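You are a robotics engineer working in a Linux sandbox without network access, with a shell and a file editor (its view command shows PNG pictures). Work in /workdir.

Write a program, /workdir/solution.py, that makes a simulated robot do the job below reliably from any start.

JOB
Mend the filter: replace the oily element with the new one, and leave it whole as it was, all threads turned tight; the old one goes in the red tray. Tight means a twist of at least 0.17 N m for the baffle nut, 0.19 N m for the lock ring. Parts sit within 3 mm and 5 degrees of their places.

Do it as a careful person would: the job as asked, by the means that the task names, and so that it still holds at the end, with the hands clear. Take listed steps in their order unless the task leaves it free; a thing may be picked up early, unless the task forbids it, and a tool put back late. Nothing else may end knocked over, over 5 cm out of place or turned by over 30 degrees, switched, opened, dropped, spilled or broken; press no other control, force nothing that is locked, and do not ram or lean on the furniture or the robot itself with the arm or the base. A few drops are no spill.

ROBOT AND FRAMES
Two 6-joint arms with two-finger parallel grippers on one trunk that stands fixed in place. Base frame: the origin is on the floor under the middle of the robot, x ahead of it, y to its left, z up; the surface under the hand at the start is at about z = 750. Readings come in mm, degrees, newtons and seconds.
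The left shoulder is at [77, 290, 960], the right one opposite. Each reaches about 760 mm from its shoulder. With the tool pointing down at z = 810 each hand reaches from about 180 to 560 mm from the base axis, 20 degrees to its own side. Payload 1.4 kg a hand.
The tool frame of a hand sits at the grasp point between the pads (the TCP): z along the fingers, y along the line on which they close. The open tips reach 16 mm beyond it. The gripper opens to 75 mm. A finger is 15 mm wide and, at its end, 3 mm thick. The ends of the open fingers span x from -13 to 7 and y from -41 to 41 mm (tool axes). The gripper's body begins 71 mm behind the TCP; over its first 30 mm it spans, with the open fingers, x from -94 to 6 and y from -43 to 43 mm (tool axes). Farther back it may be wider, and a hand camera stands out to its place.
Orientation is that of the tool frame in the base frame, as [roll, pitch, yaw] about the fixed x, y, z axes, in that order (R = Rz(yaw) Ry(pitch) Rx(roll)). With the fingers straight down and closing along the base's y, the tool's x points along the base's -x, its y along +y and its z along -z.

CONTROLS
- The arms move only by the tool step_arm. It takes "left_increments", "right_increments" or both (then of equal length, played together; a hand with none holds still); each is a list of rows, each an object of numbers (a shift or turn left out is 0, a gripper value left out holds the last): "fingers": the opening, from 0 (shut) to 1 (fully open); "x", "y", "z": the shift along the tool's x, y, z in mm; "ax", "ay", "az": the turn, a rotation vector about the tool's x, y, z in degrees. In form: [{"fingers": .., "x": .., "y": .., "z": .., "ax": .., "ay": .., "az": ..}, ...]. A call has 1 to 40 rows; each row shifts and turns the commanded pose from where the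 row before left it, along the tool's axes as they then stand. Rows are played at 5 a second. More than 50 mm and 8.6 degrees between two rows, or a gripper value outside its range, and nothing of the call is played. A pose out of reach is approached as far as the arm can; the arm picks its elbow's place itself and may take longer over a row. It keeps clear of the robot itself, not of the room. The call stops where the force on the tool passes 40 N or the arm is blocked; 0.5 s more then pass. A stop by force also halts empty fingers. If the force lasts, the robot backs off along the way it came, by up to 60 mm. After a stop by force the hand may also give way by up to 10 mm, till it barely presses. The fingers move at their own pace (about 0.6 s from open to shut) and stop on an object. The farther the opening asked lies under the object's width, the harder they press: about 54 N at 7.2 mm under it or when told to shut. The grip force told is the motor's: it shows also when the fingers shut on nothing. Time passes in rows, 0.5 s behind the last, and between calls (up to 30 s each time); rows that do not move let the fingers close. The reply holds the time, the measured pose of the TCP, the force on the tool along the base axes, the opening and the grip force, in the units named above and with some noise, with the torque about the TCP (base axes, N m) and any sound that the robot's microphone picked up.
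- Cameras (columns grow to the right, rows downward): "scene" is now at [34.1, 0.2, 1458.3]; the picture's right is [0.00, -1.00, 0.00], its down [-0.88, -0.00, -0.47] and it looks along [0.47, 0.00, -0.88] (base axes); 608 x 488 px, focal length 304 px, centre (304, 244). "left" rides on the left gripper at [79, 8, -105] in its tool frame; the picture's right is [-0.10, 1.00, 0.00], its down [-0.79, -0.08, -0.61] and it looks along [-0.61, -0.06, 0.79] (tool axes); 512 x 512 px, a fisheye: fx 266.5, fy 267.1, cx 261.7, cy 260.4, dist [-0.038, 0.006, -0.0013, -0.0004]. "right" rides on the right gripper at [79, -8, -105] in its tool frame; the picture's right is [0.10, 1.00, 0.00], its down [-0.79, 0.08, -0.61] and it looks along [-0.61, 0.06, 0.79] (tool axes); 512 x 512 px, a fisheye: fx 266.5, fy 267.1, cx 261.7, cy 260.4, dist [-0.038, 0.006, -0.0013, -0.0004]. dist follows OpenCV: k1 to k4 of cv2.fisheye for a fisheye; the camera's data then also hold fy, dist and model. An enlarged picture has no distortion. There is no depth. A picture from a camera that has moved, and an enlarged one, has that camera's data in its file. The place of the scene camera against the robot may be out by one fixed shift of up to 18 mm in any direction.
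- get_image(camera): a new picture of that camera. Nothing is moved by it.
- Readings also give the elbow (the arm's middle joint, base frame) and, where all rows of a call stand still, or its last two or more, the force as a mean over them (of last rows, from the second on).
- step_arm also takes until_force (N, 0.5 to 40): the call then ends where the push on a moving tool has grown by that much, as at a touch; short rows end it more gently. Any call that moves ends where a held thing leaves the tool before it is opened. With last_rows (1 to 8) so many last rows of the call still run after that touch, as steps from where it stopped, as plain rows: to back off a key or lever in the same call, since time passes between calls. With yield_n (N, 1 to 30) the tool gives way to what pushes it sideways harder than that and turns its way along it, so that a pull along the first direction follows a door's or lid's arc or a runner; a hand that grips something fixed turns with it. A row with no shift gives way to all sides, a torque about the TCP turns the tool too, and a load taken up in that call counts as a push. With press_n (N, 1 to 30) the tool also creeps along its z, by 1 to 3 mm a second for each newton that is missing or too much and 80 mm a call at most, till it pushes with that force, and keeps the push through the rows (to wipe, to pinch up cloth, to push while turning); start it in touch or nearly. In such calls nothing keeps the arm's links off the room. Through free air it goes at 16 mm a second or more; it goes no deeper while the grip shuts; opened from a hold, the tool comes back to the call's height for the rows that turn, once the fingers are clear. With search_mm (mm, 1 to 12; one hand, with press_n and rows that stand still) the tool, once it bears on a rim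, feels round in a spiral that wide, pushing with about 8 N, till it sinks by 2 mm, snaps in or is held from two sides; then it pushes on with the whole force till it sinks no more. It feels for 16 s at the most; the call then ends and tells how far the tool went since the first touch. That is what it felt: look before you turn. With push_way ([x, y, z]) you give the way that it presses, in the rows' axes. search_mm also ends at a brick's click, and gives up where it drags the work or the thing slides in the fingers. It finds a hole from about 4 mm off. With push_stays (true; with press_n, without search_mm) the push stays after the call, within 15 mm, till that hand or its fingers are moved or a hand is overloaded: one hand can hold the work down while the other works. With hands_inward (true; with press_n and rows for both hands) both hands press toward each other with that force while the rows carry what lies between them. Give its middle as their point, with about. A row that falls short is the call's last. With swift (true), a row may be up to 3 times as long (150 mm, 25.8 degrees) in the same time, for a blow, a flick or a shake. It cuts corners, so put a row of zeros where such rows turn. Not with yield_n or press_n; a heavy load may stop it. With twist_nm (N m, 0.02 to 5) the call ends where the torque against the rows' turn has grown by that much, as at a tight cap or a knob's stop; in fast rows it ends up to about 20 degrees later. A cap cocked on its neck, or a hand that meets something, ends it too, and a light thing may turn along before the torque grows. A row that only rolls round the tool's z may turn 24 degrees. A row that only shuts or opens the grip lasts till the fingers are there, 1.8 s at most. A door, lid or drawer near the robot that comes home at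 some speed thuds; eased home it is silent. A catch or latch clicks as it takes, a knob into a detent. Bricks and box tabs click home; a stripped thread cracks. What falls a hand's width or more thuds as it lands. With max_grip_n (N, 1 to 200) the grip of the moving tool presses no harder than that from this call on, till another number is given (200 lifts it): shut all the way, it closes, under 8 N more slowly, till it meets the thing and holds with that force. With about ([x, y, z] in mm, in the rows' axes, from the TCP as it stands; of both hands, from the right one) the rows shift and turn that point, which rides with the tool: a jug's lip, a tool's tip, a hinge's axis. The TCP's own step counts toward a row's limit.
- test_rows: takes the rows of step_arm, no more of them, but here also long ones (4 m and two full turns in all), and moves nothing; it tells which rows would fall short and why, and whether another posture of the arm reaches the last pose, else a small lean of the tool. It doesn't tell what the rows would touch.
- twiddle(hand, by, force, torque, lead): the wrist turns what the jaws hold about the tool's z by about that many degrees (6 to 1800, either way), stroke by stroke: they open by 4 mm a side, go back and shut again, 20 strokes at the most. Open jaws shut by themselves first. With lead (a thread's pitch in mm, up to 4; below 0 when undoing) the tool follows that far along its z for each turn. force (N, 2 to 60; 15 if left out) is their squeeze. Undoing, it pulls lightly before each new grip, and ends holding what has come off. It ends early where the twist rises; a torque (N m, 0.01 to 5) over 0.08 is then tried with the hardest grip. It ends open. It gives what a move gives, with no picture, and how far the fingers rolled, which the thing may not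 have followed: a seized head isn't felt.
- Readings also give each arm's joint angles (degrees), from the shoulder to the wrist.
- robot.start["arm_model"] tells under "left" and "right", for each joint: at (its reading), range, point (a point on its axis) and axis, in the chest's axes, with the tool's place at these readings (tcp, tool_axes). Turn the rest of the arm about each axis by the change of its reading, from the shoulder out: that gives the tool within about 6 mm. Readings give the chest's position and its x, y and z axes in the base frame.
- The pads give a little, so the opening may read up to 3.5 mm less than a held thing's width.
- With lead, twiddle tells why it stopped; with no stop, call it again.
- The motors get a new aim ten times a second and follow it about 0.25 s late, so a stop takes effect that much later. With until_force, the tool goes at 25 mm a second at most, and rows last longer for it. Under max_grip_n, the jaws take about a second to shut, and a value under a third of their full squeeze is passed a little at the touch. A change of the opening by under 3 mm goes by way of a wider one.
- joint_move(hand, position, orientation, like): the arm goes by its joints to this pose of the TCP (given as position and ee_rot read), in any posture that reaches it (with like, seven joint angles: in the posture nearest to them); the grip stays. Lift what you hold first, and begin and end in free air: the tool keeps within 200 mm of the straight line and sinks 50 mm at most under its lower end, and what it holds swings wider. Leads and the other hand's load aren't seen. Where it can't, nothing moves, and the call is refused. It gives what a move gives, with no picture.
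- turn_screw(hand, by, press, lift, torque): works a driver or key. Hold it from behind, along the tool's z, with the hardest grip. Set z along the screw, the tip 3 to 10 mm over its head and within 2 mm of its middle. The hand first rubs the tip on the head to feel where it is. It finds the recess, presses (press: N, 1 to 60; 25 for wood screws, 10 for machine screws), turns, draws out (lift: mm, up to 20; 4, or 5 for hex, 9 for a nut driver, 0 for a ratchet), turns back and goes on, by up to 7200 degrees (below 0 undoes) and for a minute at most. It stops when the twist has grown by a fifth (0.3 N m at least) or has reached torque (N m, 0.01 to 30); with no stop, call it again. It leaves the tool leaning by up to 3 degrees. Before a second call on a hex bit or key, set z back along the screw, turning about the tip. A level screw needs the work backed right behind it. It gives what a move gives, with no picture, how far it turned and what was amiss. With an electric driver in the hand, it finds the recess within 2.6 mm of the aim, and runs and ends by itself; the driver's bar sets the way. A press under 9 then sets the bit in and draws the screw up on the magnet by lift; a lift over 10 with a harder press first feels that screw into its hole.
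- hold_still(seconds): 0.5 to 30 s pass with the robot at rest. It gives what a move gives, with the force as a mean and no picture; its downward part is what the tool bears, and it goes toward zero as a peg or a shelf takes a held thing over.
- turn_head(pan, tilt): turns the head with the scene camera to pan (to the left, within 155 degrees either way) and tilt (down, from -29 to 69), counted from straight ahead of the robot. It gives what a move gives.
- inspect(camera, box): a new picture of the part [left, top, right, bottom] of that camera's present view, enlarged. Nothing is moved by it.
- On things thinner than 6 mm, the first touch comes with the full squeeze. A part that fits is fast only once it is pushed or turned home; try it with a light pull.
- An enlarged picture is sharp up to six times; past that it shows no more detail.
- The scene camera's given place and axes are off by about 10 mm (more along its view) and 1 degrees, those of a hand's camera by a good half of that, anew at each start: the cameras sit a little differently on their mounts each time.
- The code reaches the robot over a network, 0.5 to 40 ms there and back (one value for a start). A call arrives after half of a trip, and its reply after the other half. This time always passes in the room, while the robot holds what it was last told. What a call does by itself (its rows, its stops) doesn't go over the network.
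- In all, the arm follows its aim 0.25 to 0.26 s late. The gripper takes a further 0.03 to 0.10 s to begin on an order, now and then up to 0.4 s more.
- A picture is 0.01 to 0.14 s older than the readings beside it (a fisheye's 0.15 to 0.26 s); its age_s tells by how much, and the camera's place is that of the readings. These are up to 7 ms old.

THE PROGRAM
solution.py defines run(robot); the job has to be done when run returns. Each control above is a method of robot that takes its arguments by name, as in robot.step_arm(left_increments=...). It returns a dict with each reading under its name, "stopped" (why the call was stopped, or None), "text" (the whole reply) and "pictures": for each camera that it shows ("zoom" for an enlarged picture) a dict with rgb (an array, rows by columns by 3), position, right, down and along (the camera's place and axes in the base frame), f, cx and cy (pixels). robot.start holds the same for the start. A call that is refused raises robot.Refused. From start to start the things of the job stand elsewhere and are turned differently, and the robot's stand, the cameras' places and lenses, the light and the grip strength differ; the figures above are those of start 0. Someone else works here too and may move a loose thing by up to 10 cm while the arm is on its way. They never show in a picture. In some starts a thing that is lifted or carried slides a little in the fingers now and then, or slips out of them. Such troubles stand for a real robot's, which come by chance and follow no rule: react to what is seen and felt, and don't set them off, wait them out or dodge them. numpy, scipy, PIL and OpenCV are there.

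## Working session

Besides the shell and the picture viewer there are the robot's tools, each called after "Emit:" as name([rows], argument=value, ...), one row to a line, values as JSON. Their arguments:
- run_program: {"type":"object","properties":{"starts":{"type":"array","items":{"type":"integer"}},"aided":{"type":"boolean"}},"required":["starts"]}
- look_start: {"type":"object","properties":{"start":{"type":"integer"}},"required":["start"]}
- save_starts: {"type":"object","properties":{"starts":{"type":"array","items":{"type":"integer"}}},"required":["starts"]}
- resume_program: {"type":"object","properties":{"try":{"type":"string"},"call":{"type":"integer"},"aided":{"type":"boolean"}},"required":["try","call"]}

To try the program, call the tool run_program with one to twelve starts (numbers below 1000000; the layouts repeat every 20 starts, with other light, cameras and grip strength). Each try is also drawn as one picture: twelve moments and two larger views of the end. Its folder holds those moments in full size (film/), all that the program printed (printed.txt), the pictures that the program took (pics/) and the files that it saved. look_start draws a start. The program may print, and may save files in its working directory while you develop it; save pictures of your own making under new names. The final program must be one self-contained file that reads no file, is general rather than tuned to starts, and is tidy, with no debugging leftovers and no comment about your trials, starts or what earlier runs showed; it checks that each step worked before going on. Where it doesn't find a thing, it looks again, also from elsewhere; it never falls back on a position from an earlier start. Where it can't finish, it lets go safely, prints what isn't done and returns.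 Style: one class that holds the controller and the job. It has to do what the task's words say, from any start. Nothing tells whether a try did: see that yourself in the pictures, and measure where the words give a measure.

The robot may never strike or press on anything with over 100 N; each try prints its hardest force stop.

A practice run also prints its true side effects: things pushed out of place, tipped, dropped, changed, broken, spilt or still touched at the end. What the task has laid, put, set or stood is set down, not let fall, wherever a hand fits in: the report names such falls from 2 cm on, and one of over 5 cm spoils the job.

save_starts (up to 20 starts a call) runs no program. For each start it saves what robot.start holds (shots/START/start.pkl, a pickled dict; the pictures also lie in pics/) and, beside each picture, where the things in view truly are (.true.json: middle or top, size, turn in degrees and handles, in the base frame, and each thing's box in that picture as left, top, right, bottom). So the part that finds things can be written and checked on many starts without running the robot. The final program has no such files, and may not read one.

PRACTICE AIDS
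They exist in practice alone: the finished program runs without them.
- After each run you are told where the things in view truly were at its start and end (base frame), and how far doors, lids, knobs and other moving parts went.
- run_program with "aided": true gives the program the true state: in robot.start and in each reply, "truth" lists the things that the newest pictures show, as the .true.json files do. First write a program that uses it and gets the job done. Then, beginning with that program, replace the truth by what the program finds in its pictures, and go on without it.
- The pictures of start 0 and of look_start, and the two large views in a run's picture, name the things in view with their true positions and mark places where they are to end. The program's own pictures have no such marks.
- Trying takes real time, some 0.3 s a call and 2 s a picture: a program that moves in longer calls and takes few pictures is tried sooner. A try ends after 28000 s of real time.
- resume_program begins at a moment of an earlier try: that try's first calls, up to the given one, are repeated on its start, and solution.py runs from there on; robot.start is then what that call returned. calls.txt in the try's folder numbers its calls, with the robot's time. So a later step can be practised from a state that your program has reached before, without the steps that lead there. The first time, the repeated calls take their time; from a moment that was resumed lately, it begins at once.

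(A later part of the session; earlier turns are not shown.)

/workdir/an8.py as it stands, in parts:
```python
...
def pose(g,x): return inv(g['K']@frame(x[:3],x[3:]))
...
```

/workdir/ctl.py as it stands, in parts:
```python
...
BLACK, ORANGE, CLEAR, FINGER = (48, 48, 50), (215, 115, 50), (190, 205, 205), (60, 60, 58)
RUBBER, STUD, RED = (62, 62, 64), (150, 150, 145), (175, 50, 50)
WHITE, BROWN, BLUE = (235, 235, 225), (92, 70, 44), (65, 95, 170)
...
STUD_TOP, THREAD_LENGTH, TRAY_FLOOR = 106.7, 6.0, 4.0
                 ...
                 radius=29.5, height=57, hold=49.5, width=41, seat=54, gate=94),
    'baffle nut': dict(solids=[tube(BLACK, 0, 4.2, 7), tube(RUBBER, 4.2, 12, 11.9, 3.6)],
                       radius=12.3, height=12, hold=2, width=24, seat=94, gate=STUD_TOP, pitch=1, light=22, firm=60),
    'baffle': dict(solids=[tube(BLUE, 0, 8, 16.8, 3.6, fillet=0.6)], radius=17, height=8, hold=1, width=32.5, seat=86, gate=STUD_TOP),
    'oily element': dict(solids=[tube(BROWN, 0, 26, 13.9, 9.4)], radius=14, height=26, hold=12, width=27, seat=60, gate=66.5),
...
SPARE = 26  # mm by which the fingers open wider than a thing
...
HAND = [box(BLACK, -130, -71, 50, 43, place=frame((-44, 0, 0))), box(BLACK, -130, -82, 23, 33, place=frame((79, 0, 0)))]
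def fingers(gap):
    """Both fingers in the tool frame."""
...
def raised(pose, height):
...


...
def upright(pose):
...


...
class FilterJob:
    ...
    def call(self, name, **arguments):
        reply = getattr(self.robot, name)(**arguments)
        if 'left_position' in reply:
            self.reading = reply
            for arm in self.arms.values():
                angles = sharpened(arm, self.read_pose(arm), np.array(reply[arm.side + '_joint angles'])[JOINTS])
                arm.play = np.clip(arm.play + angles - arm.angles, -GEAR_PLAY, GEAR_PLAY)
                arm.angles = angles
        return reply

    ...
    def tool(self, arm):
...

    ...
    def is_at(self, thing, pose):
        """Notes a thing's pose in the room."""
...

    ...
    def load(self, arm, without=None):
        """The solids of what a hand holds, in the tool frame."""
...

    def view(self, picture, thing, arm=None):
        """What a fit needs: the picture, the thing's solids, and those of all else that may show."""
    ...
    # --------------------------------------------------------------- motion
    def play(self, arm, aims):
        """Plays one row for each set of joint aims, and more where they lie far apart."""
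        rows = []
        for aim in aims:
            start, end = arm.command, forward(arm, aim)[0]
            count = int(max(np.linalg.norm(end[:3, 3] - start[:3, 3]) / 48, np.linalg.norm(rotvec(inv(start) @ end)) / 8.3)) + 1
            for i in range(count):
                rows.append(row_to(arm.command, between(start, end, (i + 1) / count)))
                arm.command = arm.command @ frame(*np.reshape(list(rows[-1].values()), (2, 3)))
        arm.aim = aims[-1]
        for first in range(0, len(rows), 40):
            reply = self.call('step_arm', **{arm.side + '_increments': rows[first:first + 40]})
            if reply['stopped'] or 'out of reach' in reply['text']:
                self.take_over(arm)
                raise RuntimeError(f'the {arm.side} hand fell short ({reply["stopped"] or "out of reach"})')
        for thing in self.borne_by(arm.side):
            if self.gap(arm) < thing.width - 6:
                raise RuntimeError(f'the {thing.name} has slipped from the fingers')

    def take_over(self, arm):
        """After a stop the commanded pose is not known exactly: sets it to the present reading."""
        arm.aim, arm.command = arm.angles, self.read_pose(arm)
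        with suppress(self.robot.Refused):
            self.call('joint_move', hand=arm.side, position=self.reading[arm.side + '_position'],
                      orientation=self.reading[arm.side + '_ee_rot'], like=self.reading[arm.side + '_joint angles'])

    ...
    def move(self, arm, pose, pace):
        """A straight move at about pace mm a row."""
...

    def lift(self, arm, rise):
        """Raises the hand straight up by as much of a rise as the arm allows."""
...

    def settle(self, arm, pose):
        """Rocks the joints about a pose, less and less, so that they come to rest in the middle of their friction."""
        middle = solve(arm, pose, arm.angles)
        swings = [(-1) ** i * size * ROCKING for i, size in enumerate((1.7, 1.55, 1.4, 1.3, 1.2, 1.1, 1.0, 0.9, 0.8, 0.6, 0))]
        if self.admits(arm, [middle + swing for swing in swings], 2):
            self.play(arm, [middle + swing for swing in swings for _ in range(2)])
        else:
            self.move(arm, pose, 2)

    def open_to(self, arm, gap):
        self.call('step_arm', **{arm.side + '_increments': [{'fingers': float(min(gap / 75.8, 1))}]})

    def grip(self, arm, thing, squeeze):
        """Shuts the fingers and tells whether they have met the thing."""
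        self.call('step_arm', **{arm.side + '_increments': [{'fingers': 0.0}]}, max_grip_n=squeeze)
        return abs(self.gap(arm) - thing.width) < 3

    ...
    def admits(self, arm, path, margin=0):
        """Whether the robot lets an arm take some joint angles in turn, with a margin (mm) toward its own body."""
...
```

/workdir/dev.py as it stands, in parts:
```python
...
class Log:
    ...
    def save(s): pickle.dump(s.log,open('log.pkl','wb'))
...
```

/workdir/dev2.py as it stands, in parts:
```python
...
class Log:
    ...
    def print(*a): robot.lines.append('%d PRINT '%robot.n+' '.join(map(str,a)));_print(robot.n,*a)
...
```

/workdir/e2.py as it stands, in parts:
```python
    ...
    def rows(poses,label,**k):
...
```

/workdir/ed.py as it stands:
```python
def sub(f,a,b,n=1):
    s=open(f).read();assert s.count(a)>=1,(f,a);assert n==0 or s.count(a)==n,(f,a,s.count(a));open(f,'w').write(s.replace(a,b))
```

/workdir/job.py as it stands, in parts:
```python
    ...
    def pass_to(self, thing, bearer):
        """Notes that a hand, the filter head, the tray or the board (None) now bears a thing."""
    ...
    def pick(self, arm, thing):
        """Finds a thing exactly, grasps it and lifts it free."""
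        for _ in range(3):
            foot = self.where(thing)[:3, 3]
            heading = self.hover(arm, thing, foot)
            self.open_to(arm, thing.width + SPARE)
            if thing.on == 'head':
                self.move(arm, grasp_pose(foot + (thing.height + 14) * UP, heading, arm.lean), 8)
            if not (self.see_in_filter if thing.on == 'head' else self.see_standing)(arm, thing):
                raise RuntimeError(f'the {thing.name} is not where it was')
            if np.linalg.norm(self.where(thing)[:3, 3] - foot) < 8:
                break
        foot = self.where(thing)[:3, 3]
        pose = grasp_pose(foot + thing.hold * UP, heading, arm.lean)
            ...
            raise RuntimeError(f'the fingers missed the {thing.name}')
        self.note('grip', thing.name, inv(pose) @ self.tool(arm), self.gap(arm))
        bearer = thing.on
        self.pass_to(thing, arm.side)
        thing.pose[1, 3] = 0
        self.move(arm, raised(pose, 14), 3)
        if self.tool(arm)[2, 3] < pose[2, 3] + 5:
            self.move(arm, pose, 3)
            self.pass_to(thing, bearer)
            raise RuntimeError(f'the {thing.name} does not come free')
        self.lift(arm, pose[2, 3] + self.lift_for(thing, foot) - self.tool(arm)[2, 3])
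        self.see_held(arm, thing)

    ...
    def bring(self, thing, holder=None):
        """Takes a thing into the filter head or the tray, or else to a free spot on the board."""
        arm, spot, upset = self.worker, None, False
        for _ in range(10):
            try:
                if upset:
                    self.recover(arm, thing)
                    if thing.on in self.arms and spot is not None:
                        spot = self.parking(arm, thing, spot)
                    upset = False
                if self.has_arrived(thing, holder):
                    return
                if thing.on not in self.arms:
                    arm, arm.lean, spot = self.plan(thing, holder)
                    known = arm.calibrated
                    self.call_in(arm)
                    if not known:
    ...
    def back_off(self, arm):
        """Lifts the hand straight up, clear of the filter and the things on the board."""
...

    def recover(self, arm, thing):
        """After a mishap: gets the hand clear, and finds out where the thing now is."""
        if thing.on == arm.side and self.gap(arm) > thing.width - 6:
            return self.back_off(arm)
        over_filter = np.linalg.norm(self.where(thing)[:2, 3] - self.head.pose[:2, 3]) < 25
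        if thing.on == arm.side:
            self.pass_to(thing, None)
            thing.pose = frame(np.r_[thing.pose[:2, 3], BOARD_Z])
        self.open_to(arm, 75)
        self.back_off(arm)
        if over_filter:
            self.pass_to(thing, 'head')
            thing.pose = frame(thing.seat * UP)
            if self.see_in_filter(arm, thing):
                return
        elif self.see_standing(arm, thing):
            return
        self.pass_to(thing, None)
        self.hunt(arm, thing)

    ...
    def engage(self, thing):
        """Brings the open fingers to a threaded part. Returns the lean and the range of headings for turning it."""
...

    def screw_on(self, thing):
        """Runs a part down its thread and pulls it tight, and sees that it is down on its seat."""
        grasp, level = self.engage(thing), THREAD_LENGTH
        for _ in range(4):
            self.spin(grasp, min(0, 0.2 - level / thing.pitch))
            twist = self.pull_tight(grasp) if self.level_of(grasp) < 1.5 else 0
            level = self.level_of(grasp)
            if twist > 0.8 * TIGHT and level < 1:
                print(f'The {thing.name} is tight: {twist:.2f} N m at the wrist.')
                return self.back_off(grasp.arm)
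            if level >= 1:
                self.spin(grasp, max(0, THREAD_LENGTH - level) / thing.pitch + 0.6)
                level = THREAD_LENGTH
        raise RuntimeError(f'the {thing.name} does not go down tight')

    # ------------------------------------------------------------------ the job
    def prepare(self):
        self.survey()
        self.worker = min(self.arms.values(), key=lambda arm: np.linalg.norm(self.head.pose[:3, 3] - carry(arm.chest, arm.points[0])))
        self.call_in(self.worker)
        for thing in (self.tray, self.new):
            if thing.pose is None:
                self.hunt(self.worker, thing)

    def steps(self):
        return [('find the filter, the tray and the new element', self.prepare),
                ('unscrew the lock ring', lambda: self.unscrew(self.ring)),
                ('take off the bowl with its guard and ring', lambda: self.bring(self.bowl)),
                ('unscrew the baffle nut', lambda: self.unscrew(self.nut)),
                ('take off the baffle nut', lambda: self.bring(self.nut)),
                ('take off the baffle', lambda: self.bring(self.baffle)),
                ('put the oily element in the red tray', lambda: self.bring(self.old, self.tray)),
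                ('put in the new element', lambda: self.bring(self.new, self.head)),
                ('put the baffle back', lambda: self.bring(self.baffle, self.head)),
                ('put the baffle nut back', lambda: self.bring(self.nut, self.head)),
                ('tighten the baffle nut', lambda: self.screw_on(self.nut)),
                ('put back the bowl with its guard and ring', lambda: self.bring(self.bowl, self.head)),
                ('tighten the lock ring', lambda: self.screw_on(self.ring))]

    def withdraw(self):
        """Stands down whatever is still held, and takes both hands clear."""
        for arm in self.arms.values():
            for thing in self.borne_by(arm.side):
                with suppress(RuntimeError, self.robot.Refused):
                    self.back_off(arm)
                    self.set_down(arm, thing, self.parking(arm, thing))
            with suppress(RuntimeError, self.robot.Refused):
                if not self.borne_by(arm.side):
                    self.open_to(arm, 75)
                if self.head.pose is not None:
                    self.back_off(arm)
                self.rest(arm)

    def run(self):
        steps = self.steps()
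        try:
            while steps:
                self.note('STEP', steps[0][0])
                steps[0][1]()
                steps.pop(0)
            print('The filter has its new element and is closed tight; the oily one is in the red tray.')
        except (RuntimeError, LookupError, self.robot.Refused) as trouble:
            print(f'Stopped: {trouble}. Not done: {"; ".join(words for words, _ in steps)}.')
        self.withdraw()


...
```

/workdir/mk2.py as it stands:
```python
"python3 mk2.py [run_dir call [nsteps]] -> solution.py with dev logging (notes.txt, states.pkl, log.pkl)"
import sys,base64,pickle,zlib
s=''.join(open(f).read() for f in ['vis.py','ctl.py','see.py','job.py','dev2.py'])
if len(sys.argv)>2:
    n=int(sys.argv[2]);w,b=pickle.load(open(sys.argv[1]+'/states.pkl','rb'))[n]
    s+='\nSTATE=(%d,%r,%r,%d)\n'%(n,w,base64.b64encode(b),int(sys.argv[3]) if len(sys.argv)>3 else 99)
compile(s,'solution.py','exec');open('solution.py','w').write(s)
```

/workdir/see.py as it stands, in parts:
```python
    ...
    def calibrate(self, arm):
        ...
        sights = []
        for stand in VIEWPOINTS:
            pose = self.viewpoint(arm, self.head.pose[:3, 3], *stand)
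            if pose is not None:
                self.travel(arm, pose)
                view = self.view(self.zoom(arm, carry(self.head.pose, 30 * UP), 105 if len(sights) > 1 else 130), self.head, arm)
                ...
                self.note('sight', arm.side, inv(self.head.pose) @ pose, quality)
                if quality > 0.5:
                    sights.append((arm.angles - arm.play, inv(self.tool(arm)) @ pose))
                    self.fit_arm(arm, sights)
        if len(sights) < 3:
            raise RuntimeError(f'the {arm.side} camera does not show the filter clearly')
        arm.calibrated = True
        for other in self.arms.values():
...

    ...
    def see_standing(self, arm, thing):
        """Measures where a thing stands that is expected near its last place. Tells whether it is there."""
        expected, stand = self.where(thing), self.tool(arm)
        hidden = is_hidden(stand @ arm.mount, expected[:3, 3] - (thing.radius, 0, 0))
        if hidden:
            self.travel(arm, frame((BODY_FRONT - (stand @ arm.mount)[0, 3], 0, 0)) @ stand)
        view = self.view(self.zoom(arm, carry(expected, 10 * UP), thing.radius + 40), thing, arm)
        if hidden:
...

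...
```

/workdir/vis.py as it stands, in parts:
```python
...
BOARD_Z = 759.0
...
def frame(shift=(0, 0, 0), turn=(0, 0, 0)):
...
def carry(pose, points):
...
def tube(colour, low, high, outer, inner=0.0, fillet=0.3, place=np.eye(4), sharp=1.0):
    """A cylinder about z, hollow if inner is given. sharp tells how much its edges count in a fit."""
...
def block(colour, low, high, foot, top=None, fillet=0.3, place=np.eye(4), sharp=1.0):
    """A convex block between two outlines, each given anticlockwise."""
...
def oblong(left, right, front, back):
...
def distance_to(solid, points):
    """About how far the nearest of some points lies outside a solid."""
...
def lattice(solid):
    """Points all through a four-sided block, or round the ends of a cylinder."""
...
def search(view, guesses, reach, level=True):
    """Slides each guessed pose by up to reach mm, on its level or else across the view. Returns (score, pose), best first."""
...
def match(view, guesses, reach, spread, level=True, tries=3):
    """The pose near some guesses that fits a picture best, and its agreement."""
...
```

```bash
cd /workdir; python3 - <<'E'
import glob,re
for d in sorted(glob.glob('runs/02[89]_*')):
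    L=[l for l in open(d+'/notes.txt') if re.match(r'\d+ \d+s (held|grip) ',l)]
    for i,l in enumerate(L):
        if 's held' in l:
            v=[float(x) for x in re.findall(r'-?[\d.]+',l.split('[',1)[1].split(' TRUE')[0])][:6]
            first='s grip' in L[i-1];t=re.search(r'tilt (\d+)',l)
            if (max(map(abs,v[:3]))>(2.4 if first else 1.2) or max(map(abs,v[3:5]))>(4 if first else 2.5) or (t and int(t[1])>3)): print(d[5:],'first' if first else 'later',l.strip()[:150])
E
```

```text
028_start23 later 318 708s held baffle nut [-0.1  0.6 -0. ][3. 0. 0.] 0.81 TRUE [433.0, 59.0, 135.0] tilt 0 rel [-1.  2.] est rel [ -0.2   1.  133.5]
028_start24 later 355 752s held baffle nut [-0.1 -0.6  0. ][-2.7  0.2  0. ] 0.86 TRUE [438.0, 68.0, 135.0] tilt 0 rel [-2.  0.] est rel [ -0.7  -1.6 133.8]
028_start28 later 306 680s held new element [-0.8  0.1 -0.1][-0.2 -3.  -0. ] 0.69 TRUE [372.0, 86.0, 132.0] tilt 3 rel [-2.  2.] est rel [ -0.5   1.  133.2]
028_start31 later 295 593s held new element [ 0.7 -0.  -1.8][ 0.1  0.8 -0. ] 0.69 TRUE [371.0, 254.0, 115.0] tilt 0 rel [-1.  0.] est rel [ -0.1  -0.5 114.2]
028_start37 later 199 508s held baffle nut [-0.1 -0.7 -0.1][-3.5  0.5  0. ] 0.75 TRUE [283.0, 110.0, 41.0] tilt 0 rel [-144.   56.] est rel [-148.2   56.7   42.3]
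028_start37 later 320 716s held baffle nut [-0.6 -0.9  0. ][-3.4  2.8  0. ] 0.79 TRUE [425.0, 57.0, 134.0] tilt 0 rel [-2.  3.] est rel [ -0.3   0.1 131.9]
028_start37 later 323 719s held baffle nut [-0.1  1.1 -0. ][4.6 0.8 0. ] 0.79 TRUE [425.0, 55.0, 117.0] tilt 5 rel [-2.  1.] est rel [ -0.1   0.3 115.4]
028_start47 later 220 553s held baffle [-0.1  0.6 -2.5][0.1 0.  0. ] 0.88 TRUE [313.0, 90.0, 39.0] tilt 1 rel [-96. 115.] est rel [-95.5 115.4  39.8]
029_start102 later 332 602s held new element [-0.4  0.8 -0.3][ 2.6  0.2 -0. ] 0.63 TRUE [316.0, 140.0, 132.0] tilt 0 rel [ 6. -2.] est rel [  6.6  -2.1 132. ]
029_start102 later 335 605s held new element [ 0.7 -1.3 -2.1][-1.1 -0.   0. ] 0.73 TRUE [309.0, 143.0, 113.0] tilt 2 rel [-1.  1.] est rel [  0.1   0.1 112.2]
029_start108 later 373 762s held baffle nut [-0.5  0.1 -0. ][ 1.5  6.3 -0. ] 0.77 TRUE [375.0, 83.0, 110.0] tilt 6 rel [ 2. -1.] est rel [ -1.1   1.  114.4]
029_start111 later 369 704s held baffle nut [-0.   0.7 -0.1][8.9 0.1 0. ] 0.81 TRUE [373.0, 255.0, 110.0] tilt 9 rel [1. 1.] est rel [ -2.1   1.3 114.3]
029_start112 later 307 668s held new element [ 0.9 -0.6 -2. ][0.9 0.8 0. ] 0.74 TRUE [373.0, 111.0, 132.0] tilt 0 rel [0. 2.] est rel [  1.7   1.1 130.3]
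029_start113 first 254 598s held new element [-2.6 -1.4 -1.5][-0.4 -0.1  0. ] 0.64 TRUE [505.0, 44.0, 46.0] tilt 0 rel [ 47. 166.] est rel [ 44.9 170.5  46.4]
029_start116 later 315 694s held new element [ 1.2 -1.1 -2.7][ 1.   1.6 -0. ] 0.60 TRUE [398.0, 22.0, 77.0] tilt 1 rel [2. 1.] est rel [ 3.  -0.4 74.4]
029_start119 first 305 671s held baffle nut [0.2 1.7 0.1][ 8.9 -5.  -0. ] 0.74 TRUE [410.0, 110.0, 38.0] tilt 10 rel [ -25. -153.] est rel [ -26.3 -151.4   44. ]
029_start119 later 308 675s held baffle nut [-0.1  0.   0. ][ 0.1  0.3 -0. ] 0.81 TRUE [437.0, 265.0, 126.0] tilt 10 rel [2. 2.] est rel [ -0.3   2.6 131.3]
```

```bash
cd /workdir; python3 - <<'E'
import pickle,cv2,numpy as np
from PIL import Image
L=pickle.load(open('runs/029_start101/log.pkl','rb'))
for i in range(217,224):
    n,k,r,_=L[i];print(i,n,[r.get('left_'+x) for x in('position','ee_rot','contact_force','finger_gap','wrist_torque')])
ims=[cv2.imdecode(L[i][2]['pictures']['zoom']['rgb'],1) for i in(217,223)]
h=min(m.shape[0] for m in ims)
Image.fromarray(np.hstack([m[:h] for m in ims])).save('v/a.png')
E
```

```text
217 inspect [None, None, None, None, None]
218 step_arm [[335.8, 304.2, 789.1], [179.4, 12.3, 177.7], [-0.2, -0.7, 0.6], 32.9, [0.01, 0.06, 0.02]]
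219 step_arm [[335.6, 304.4, 777.0], [179.3, 12.4, 177.7], [-4.5, -0.2, 9.3], 32.9, [0.13, 0.02, 0.04]]
220 step_arm [[335.9, 301.3, 777.3], [-179.8, 12.3, 177.7], [-3.1, 0.4, 1.8], 47.0, [-0.08, -0.06, -0.02]]
221 step_arm [[334.3, 302.9, 824.7], [180.0, 12.4, 177.8], [-0.8, -1.1, -3.0], 43.9, [-0.03, -0.07, 0.03]]
222 hold_still [[334.4, 303.0, 824.8], [180.0, 12.4, 177.8], [-0.4, -0.4, -3.0], 43.9, [-0.01, -0.04, 0.02]]
223 inspect [None, None, None, None, None]
```

View /workdir/v/a.png

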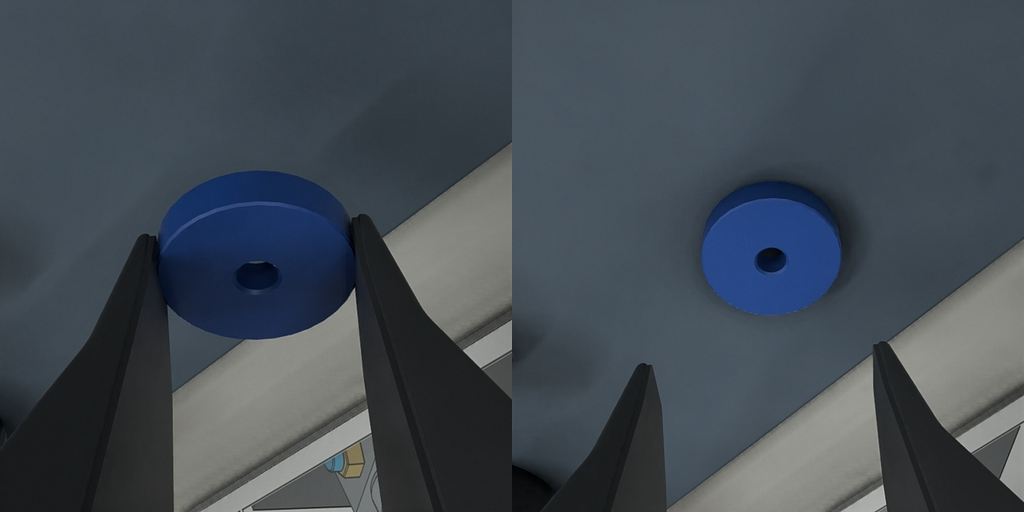

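```bash
cd /workdir; python3 - <<'E'
import glob,re,numpy as np
np.set_printoptions(precision=2,suppress=True,linewidth=200)
for d in sorted(glob.glob('runs/02[89]_*')):
    step='';S={}
    for l in open(d+'/notes.txt'):
        if ' STEP ' in l: step=l.split('STEP ')[1].strip()
        m=re.match(r'\d+ \d+s stroke (.*?) (\S+) (\S+)$',l)
        if m and step.startswith('tighten'): S.setdefault(m[1],[]).append(float(m[2]))
        m=re.match(r'\d+ \d+s tight (.*?) (\S+) (\S+)$',l)
        if m: S.setdefault('T'+m[1],[]).append((float(m[2]),float(m[3])))
    print(d[5:],' '.join('%s n%d med %.2f max %.2f last %.2f T%s'%(k[-4:],len(S[k]),np.median(S[k]),max(S[k][:-1]),S[k][-1],S['T'+k]) for k in('baffle nut','lock ring') if k in S))
E
```

```text
028_start23  nut n14 med 0.06 max 0.11 last 0.08 T[(0.43, -102.0)] ring n7 med 0.08 max 0.12 last 0.07 T[(0.43, -73.0)]
028_start24  nut n14 med 0.08 max 0.13 last 0.08 T[(0.43, -101.5)] ring n7 med 0.08 max 0.12 last 0.07 T[(0.42, -73.0)]
028_start25  nut n14 med 0.08 max 0.10 last 0.06 T[(0.44, -104.0)] ring n7 med 0.08 max 0.13 last 0.17 T[(0.61, -80.5)]
028_start26  nut n14 med 0.06 max 0.12 last 0.09 T[(0.47, -101.5)] ring n7 med 0.11 max 0.16 last 0.07 T[(0.51, -76.0)]
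028_start28  nut n14 med 0.05 max 0.11 last 0.11 T[(0.42, -58.0)] ring n7 med 0.06 max 0.09 last 0.10 T[(0.43, -75.5)]
028_start29  nut n14 med 0.07 max 0.09 last 0.05 T[(0.44, -99.0)] ring n7 med 0.09 max 0.10 last 0.10 T[(0.54, -78.5)]
028_start31  nut n14 med 0.08 max 0.13 last 0.11 T[(0.42, -111.0)] ring n7 med 0.08 max 0.10 last 0.08 T[(0.7, -78.5)]
028_start33  nut n14 med 0.07 max 0.09 last 0.09 T[(0.45, -104.0)] ring n7 med 0.08 max 0.09 last 0.10 T[(0.42, -70.5)]
028_start34  nut n14 med 0.08 max 0.13 last 0.09 T[(0.53, -53.5)] ring n7 med 0.08 max 0.13 last 0.08 T[(0.44, -73.5)]
028_start37  nut n14 med 0.07 max 0.10 last 0.06 T[(0.45, -101.5)] ring n7 med 0.07 max 0.09 last 0.05 T[(0.44, -73.5)]
028_start47  nut n14 med 0.04 max 0.09 last 0.01 T[(0.43, -108.5)] ring n7 med 0.08 max 0.12 last 0.08 T[(0.67, -78.5)]
028_start50  nut n14 med 0.07 max 0.11 last 0.08 T[(0.43, -104.0)] ring n7 med 0.08 max 0.12 last 0.10 T[(0.42, -75.5)]
029_start100  nut n14 med 0.04 max 0.07 last 0.06 T[(0.48, -125.5)] ring n7 med 0.09 max 0.11 last 0.09 T[(0.42, -75.5)]
029_start101 
029_start102  nut n14 med 0.06 max 0.11 last 0.08 T[(0.49, -118.0)] ring n7 med 0.10 max 0.11 last 0.13 T[(0.76, -80.5)]
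029_start108  nut n14 med 0.07 max 0.10 last 0.08 T[(0.42, -63.0)] ring n7 med 0.09 max 0.14 last 0.08 T[(0.44, -78.0)]
029_start109  nut n14 med 0.08 max 0.13 last 0.06 T[(0.44, -46.5)] ring n7 med 0.09 max 0.13 last 0.09 T[(0.58, -78.5)]
029_start111  nut n14 med 0.06 max 0.09 last 0.05 T[(0.42, -110.5)] ring n7 med 0.07 max 0.12 last 0.06 T[(0.43, -73.0)]
029_start112  nut n14 med 0.08 max 0.10 last 0.13 T[(0.43, -104.0)] ring n7 med 0.09 max 0.12 last 0.11 T[(0.44, -71.0)]
029_start113  nut n14 med 0.08 max 0.11 last 0.08 T[(0.45, -118.0)] ring n7 med 0.08 max 0.10 last 0.07 T[(0.43, -73.5)]
029_start115  nut n14 med 0.05 max 0.11 last 0.05 T[(0.42, -109.0)] ring n7 med 0.09 max 0.10 last 0.06 T[(0.55, -78.5)]
029_start116  nut n14 med 0.04 max 0.10 last 0.01 T[(0.43, -106.5)] ring n7 med 0.06 max 0.11 last 0.11 T[(0.68, -76.0)]
029_start118  nut n14 med 0.06 max 0.10 last 0.08 T[(0.43, -108.5)] ring n7 med 0.08 max 0.10 last 0.08 T[(0.46, -78.0)]
029_start119  nut n14 med 0.06 max 0.10 last 0.08 T[(0.44, -101.5)] ring n7 med 0.07 max 0.11 last 0.06 T[(0.6, -76.0)]
```

```bash
cd /workdir; cat > p2.py <<'E'
from ed import sub
sub('ctl.py',"tube(BLACK, 0, 4.2, 7), tube(RUBBER, 4.2, 12, 11.9, 3.6)","tube(BLACK, 0, 4, 7), tube(RUBBER, 4, 11.85, 12.1, 3.75)")
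sub('ctl.py',"solids=[tube(BLUE, 0, 8, 16.8, 3.6, fillet=0.6)], radius=17, height=8, hold=1,","solids=[tube(BLUE, 0, 8, 16.9, 3.65, fillet=0.5)], radius=17, height=8, hold=1.5,")
sub('ctl.py','''    def play(self, arm, aims):
''','''    def step(self, arm, rows, **options):
        """Plays some rows. Tells why the hand fell short, if it did."""
        reply = self.call('step_arm', **{arm.side + '_increments': rows}, **options)
        reason = reply['stopped'] or ('out of reach' if 'out of reach' in reply['text'] else None)
        if reason:
            self.take_over(arm)
        return reason

    def play(self, arm, aims):
''')
sub('ctl.py','''            reply = self.call('step_arm', **{arm.side + '_increments': rows[first:first + 40]})
            if reply['stopped'] or 'out of reach' in reply['text']:
                self.take_over(arm)
                raise RuntimeError(f'the {arm.side} hand fell short ({reply["stopped"] or "out of reach"})')
''','''            reason = self.step(arm, rows[first:first + 40])
            if reason:
                raise RuntimeError(f'the {arm.side} hand fell short ({reason})')
''')
sub('ctl.py','''        self.call('step_arm', **{arm.side + '_increments': [{'fingers': float(min(gap / 75.8, 1))}]})
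''','''        for _ in range(3):
            if not self.step(arm, [{'fingers': float(min(gap / 75.8, 1))}]):
                return
''')
sub('ctl.py','''        self.call('step_arm', **{arm.side + '_increments': [{'fingers': 0.0}]}, max_grip_n=squeeze)
''','''        self.step(arm, [{'fingers': 0.0}], max_grip_n=squeeze)
''')
sub('job.py','''        self.pass_to(thing, bearer)
        self.open_to(arm, thing.width + SPARE)
        self.lift(arm, rise)
''','''        """Takes the hand's push off a thing that is down, opens the fingers and lifts them clear."""
        self.move(arm, raised(self.tool(arm), 0.5), 1)
        self.pass_to(thing, bearer)
        self.open_to(arm, thing.width + SPARE)
        self.lift(arm, rise)
''')
sub('see.py','''        if quality > 0.5:
            self.is_at(thing, upright(pose))
        return quality > 0.5
''','''        if quality > 0.5:
            ray, rise = pose[:3, 3] - view[0]['pose'][:3, 3], pose[2, 3] - BOARD_Z - (TRAY_FLOOR if thing.on == 'tray' else 0)
            self.is_at(thing, frame(ray * (np.clip(0.6 * rise, -1.5, 2) - rise) / ray[2]) @ upright(pose))
        return quality > 0.5
''')
sub('see.py','''        """Measures where a thing stands that is expected near its last place. Tells whether it is there."""
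''','''        """Measures where a thing stands that is expected near its last place. Tells whether it is there.

        Its distance is told partly by its size in the picture and partly by the height of what it stands on.
        """
''')
sub('job.py','''        arm, spot, upset = self.worker, None, False
        for _ in range(10):
            try:
                if upset:
                    self.recover(arm, thing)
                    if thing.on in self.arms and spot is not None:
''','''        arm, spot, upset = self.worker, None, False
        for attempt in range(12):
            try:
                if upset:
                    self.recover(arm, thing)
                    if thing.on in self.arms and (spot is not None or attempt % 3 == 2):
''')
sub('job.py','''        """After a mishap: gets the hand clear, and finds out where the thing now is."""
''','''        """After a mishap: gets the hand clear, and finds out where the thing now is."""
        self.take_over(arm)
''')
sub('job.py','''        grasp, level = self.engage(thing), THREAD_LENGTH
''','''        grasp, level = self.engage(thing), thing.pose[2, 3] - thing.seat
''')
sub('job.py','''    # ------------------------------------------------------------------ the job
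''','''    # ------------------------------------------------------------------ the job
    def persist(self, task, *things):
        """Does a task that begins with empty hands, and after a mishap begins it anew."""
        for _ in range(2):
            try:
                return task(*things)
            except RuntimeError as trouble:
                print(f'Trying again: {trouble}.')
                if self.worker is not None:
                    self.open_to(self.worker, 75)
                    self.back_off(self.worker)
        return task(*things)

''')
sub('job.py',"new element', self.prepare)","new element', lambda: self.persist(self.prepare))")
for t in('unscrew','screw_on'):
    for p in('ring','nut'): sub('job.py',f"lambda: self.{t}(self.{p})",f"lambda: self.persist(self.{t}, self.{p})")
E
python3 p2.py && python3 mk2.py
```

```text
(no output)
```

```bash
cd /workdir; cat > p3.py <<'E'
from ed import sub
sub('job.py',"raised(self.tool(arm), 0.5), 1)","raised(self.tool(arm), 1), 2)")
sub('ctl.py',"        if self.admits(arm, [middle + swing for swing in swings], 2):","        if middle is not None and self.admits(arm, [middle + swing for swing in swings], 2):")
sub('ctl.py',"""        reply = getattr(self.robot, name)(**arguments)
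""","""        try:
            reply = getattr(self.robot, name)(**arguments)
        except self.robot.Refused as refusal:
            raise RuntimeError(f'the robot refused {name} ({refusal})') from refusal
""")
sub('ctl.py',"with suppress(self.robot.Refused):","with suppress(RuntimeError):")
sub('job.py',"suppress(RuntimeError, self.robot.Refused)","suppress(RuntimeError)",2)
sub('job.py',"except (RuntimeError, LookupError, self.robot.Refused) as trouble:","except (RuntimeError, LookupError) as trouble:")
sub('job.py',"""                if self.worker is not None:
""","""                if self.worker is not None:
                    self.take_over(self.worker)
""")
E
python3 p3.py; python3 - <<'E'
import pickle
L=pickle.load(open('runs/029_start101/log.pkl','rb'))
S={}
for n,k,r,_ in L:
    for t in r.get('truth',[]): S.setdefault(t['name'],t)
for k,t in S.items():
    if 'leaflet' in k or 'board' in k or 'chart' in k: print(t)
print(list(S))
E
```

```text
{'name': 'filter kit board', 'centre': [432.0, 46.0, 757.0], 'size': [660.0, 320.0, 14.0], 'yaw': -46.0, 'tilt': 0, 'foot_top_z': [750.0, 764.0]}
{'name': 'air filter leaflet', 'centre': [615.0, 304.0, 883.0], 'size': [420.0, 193.0, 265.0], 'yaw': -45.0, 'tilt': 0, 'foot_top_z': [750.0, 1015.0]}
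{'name': 'piping chart', 'centre': [734.0, 466.0, 867.0], 'size': [360.0, 175.0, 235.0], 'yaw': -45.0, 'tilt': 0, 'foot_top_z': [750.0, 985.0]}
['filter head', 'new element', 'baffle', 'filter bowl', 'bowl guard', 'baffle nut', 'lock ring', 'red tray', 'filter kit board', 'scrap tray', 'air filter leaflet', 'batch press air lever', 'oily element', 'piping chart']
```

View /workdir/runs/029_start116/film.png

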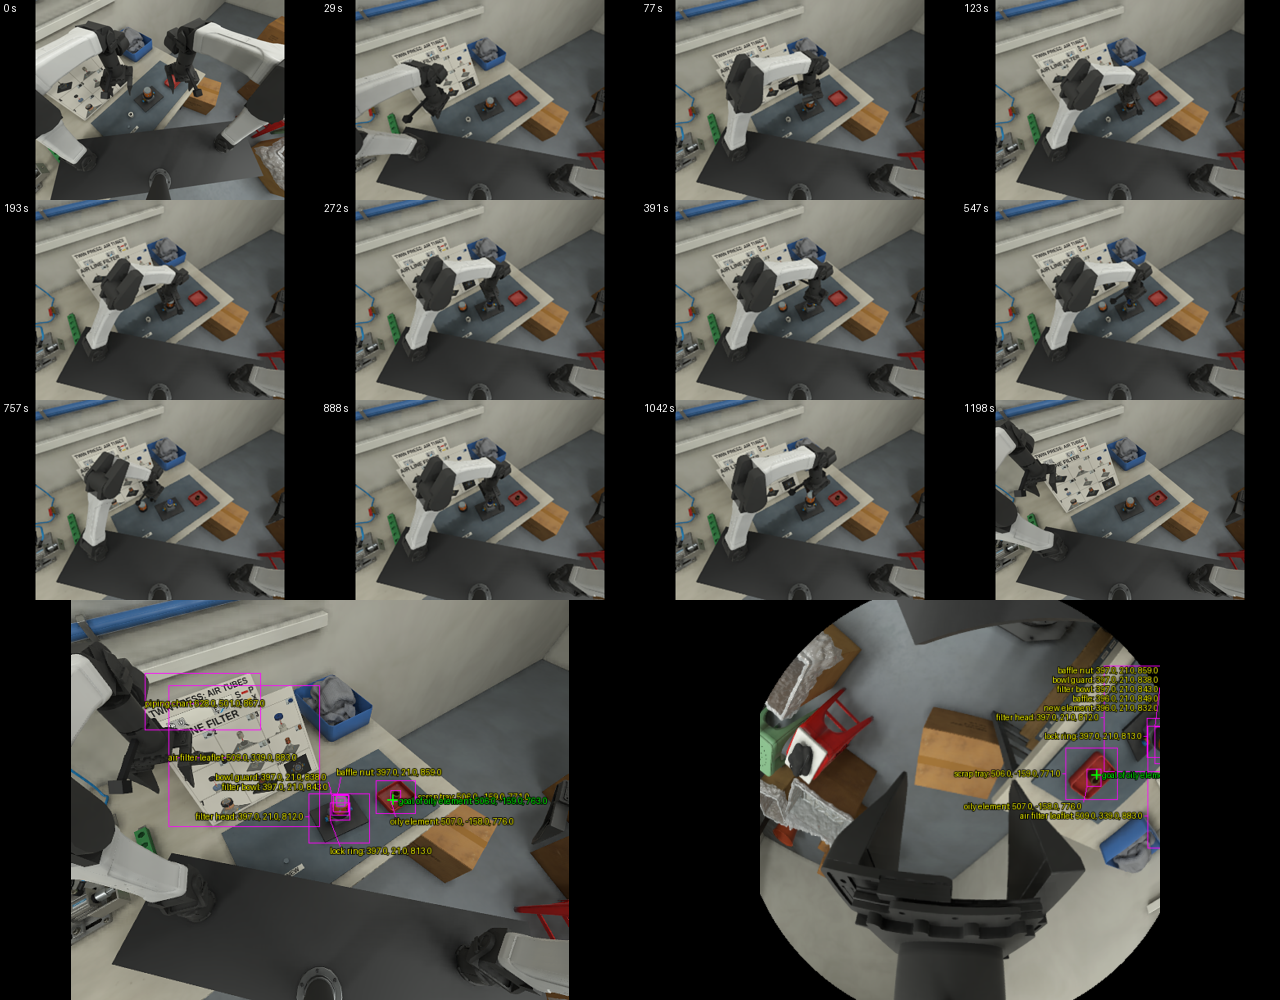

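```bash
cd /workdir; cat > an31.py <<'E'
exec(''.join(open('/workdir/'+f).read() for f in ['vis.py','ctl.py']))
import pickle,glob,sys
pts=np.vstack([lattice(s) for s in HAND+fingers(60)])
for d in sorted(glob.glob(sys.argv[1])):
    L=pickle.load(open(d+'/log.pkl','rb'));T={}
    for n,k,r,_ in L:
        for t in r.get('truth',[]): T.setdefault(t['name'],t)
    t=T['air filter leaflet'];w=block((0,0,0),0,265,oblong(-210,210,-96.5,96.5),oblong(-210,210,90,96.5),place=frame(t['centre'][:2]+[750],(0,0,t['yaw'])))
    best=[];prev=L[0][2]
    for i,(n,k,r,_) in enumerate(L):
        if n=='step_arm':
            for side in('left','right'):
                P=frame(prev[side+'_position'],Rotation.from_euler('xyz',prev[side+'_ee_rot'],degrees=True).as_matrix());m=999
                for row in k.get(side+'_increments',[]):
                    P=P@frame([row.get(c,0) for c in'xyz'],[row.get(c,0) for c in('ax','ay','az')]);m=min(m,distance_to(w,carry(P,pts)))
                best.append((round(m),i,side))
        if 'left_position' in r: prev=r
    print(d,sorted(best)[:3],L[-1][2]['left_position'],L[-1][2]['right_position'])
E
python3 an31.py 'runs/02[89]_*'
```

```text
runs/028_start23 [(109, 101, 'left'), (109, 102, 'left'), (111, 425, 'left')] [274.6, 399.7, 1019.7] [273.5, -400.9, 1019.0]
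runs/028_start24 [(57, 223, 'left'), (60, 224, 'left'), (62, 317, 'left')] [275.7, 400.2, 1018.0] [270.6, -399.6, 1018.8]
runs/028_start25 [(60, 217, 'left'), (60, 218, 'left'), (60, 356, 'left')] [274.7, 401.2, 1018.1] [271.0, -402.2, 1019.9]
runs/028_start26 [(42, 304, 'left'), (43, 305, 'left'), (44, 202, 'left')] [274.7, 401.0, 1017.5] [274.4, -401.1, 1019.2]
runs/028_start28 [(102, 104, 'left'), (105, 105, 'left'), (106, 634, 'left')] [274.5, 401.3, 1018.1] [271.9, -398.9, 1019.3]
runs/028_start29 [(65, 222, 'left'), (65, 314, 'left'), (65, 316, 'left')] [274.6, 400.7, 1019.2] [272.3, -401.1, 1019.7]
runs/028_start31 [(75, 222, 'left'), (77, 312, 'left'), (77, 313, 'left')] [274.6, 400.8, 1017.3] [271.7, -399.0, 1018.8]
runs/028_start33 [(88, 254, 'right'), (91, 253, 'right'), (93, 252, 'right')] [270.4, 401.8, 1018.2] [272.5, -403.3, 1019.5]
runs/028_start34 [(77, 224, 'left'), (79, 225, 'left'), (80, 317, 'left')] [274.0, 402.5, 1018.7] [271.8, -399.6, 1019.3]
runs/028_start37 [(107, 258, 'left'), (108, 256, 'left'), (110, 259, 'left')] [274.6, 403.1, 1018.9] [270.1, -401.9, 1019.7]
runs/028_start47 [(127, 258, 'right'), (129, 256, 'right'), (130, 259, 'right')] [273.5, 402.0, 1019.3] [274.7, -401.7, 1020.5]
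runs/028_start50 [(40, 221, 'left'), (40, 321, 'left'), (41, 222, 'left')] [275.9, 399.2, 1019.6] [271.1, -399.3, 1019.7]
runs/029_start100 [(57, 227, 'left'), (58, 228, 'left'), (60, 319, 'left')] [274.5, 399.0, 1019.5] [274.3, -401.0, 1019.8]
runs/029_start101 [(60, 219, 'left'), (64, 220, 'left'), (65, 199, 'left')] [270.9, 400.8, 1024.6] [271.6, -399.8, 1020.2]
runs/029_start102 [(66, 234, 'left'), (67, 352, 'left'), (68, 235, 'left')] [274.2, 400.4, 1016.2] [274.9, -400.6, 1021.0]
runs/029_start108 [(68, 200, 'left'), (68, 201, 'left'), (71, 357, 'left')] [273.7, 401.2, 1019.1] [271.9, -400.9, 1019.1]
runs/029_start109 [(70, 314, 'left'), (71, 225, 'left'), (71, 226, 'left')] [274.6, 400.1, 1018.7] [272.0, -400.7, 1020.0]
runs/029_start111 [(29, 353, 'left'), (29, 354, 'left'), (34, 355, 'left')] [274.5, 402.8, 1017.3] [271.3, -398.7, 1020.0]
runs/029_start112 [(61, 197, 'left'), (61, 198, 'left'), (64, 196, 'left')] [274.4, 400.0, 1020.2] [270.0, -401.3, 1020.1]
runs/029_start113 [(89, 249, 'right'), (92, 248, 'right'), (94, 250, 'right')] [272.6, 401.6, 1020.3] [275.8, -401.1, 1020.5]
runs/029_start115 [(53, 295, 'left'), (54, 293, 'left'), (54, 294, 'left')] [256.4, 393.3, 1016.0] [272.1, -400.6, 1019.7]
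runs/029_start116 [(57, 208, 'left'), (58, 209, 'left'), (60, 355, 'left')] [275.1, 403.4, 1019.6] [270.8, -401.2, 1019.9]
runs/029_start118 [(59, 199, 'left'), (61, 200, 'left'), (61, 226, 'left')] [275.2, 401.5, 1020.0] [271.2, -399.8, 1020.3]
runs/029_start119 [(116, 103, 'left'), (119, 104, 'left'), (119, 413, 'left')] [274.5, 403.6, 1018.3] [274.6, -401.6, 1018.9]
```

```bash
cd /workdir; python3 mk2.py && python3 -m pyflakes solution.py 2>&1 | head; mkdir -p bak/v030; cp vis.py ctl.py see.py job.py bak/v030/
```

```text
python3.13: No module named pyflakes
```

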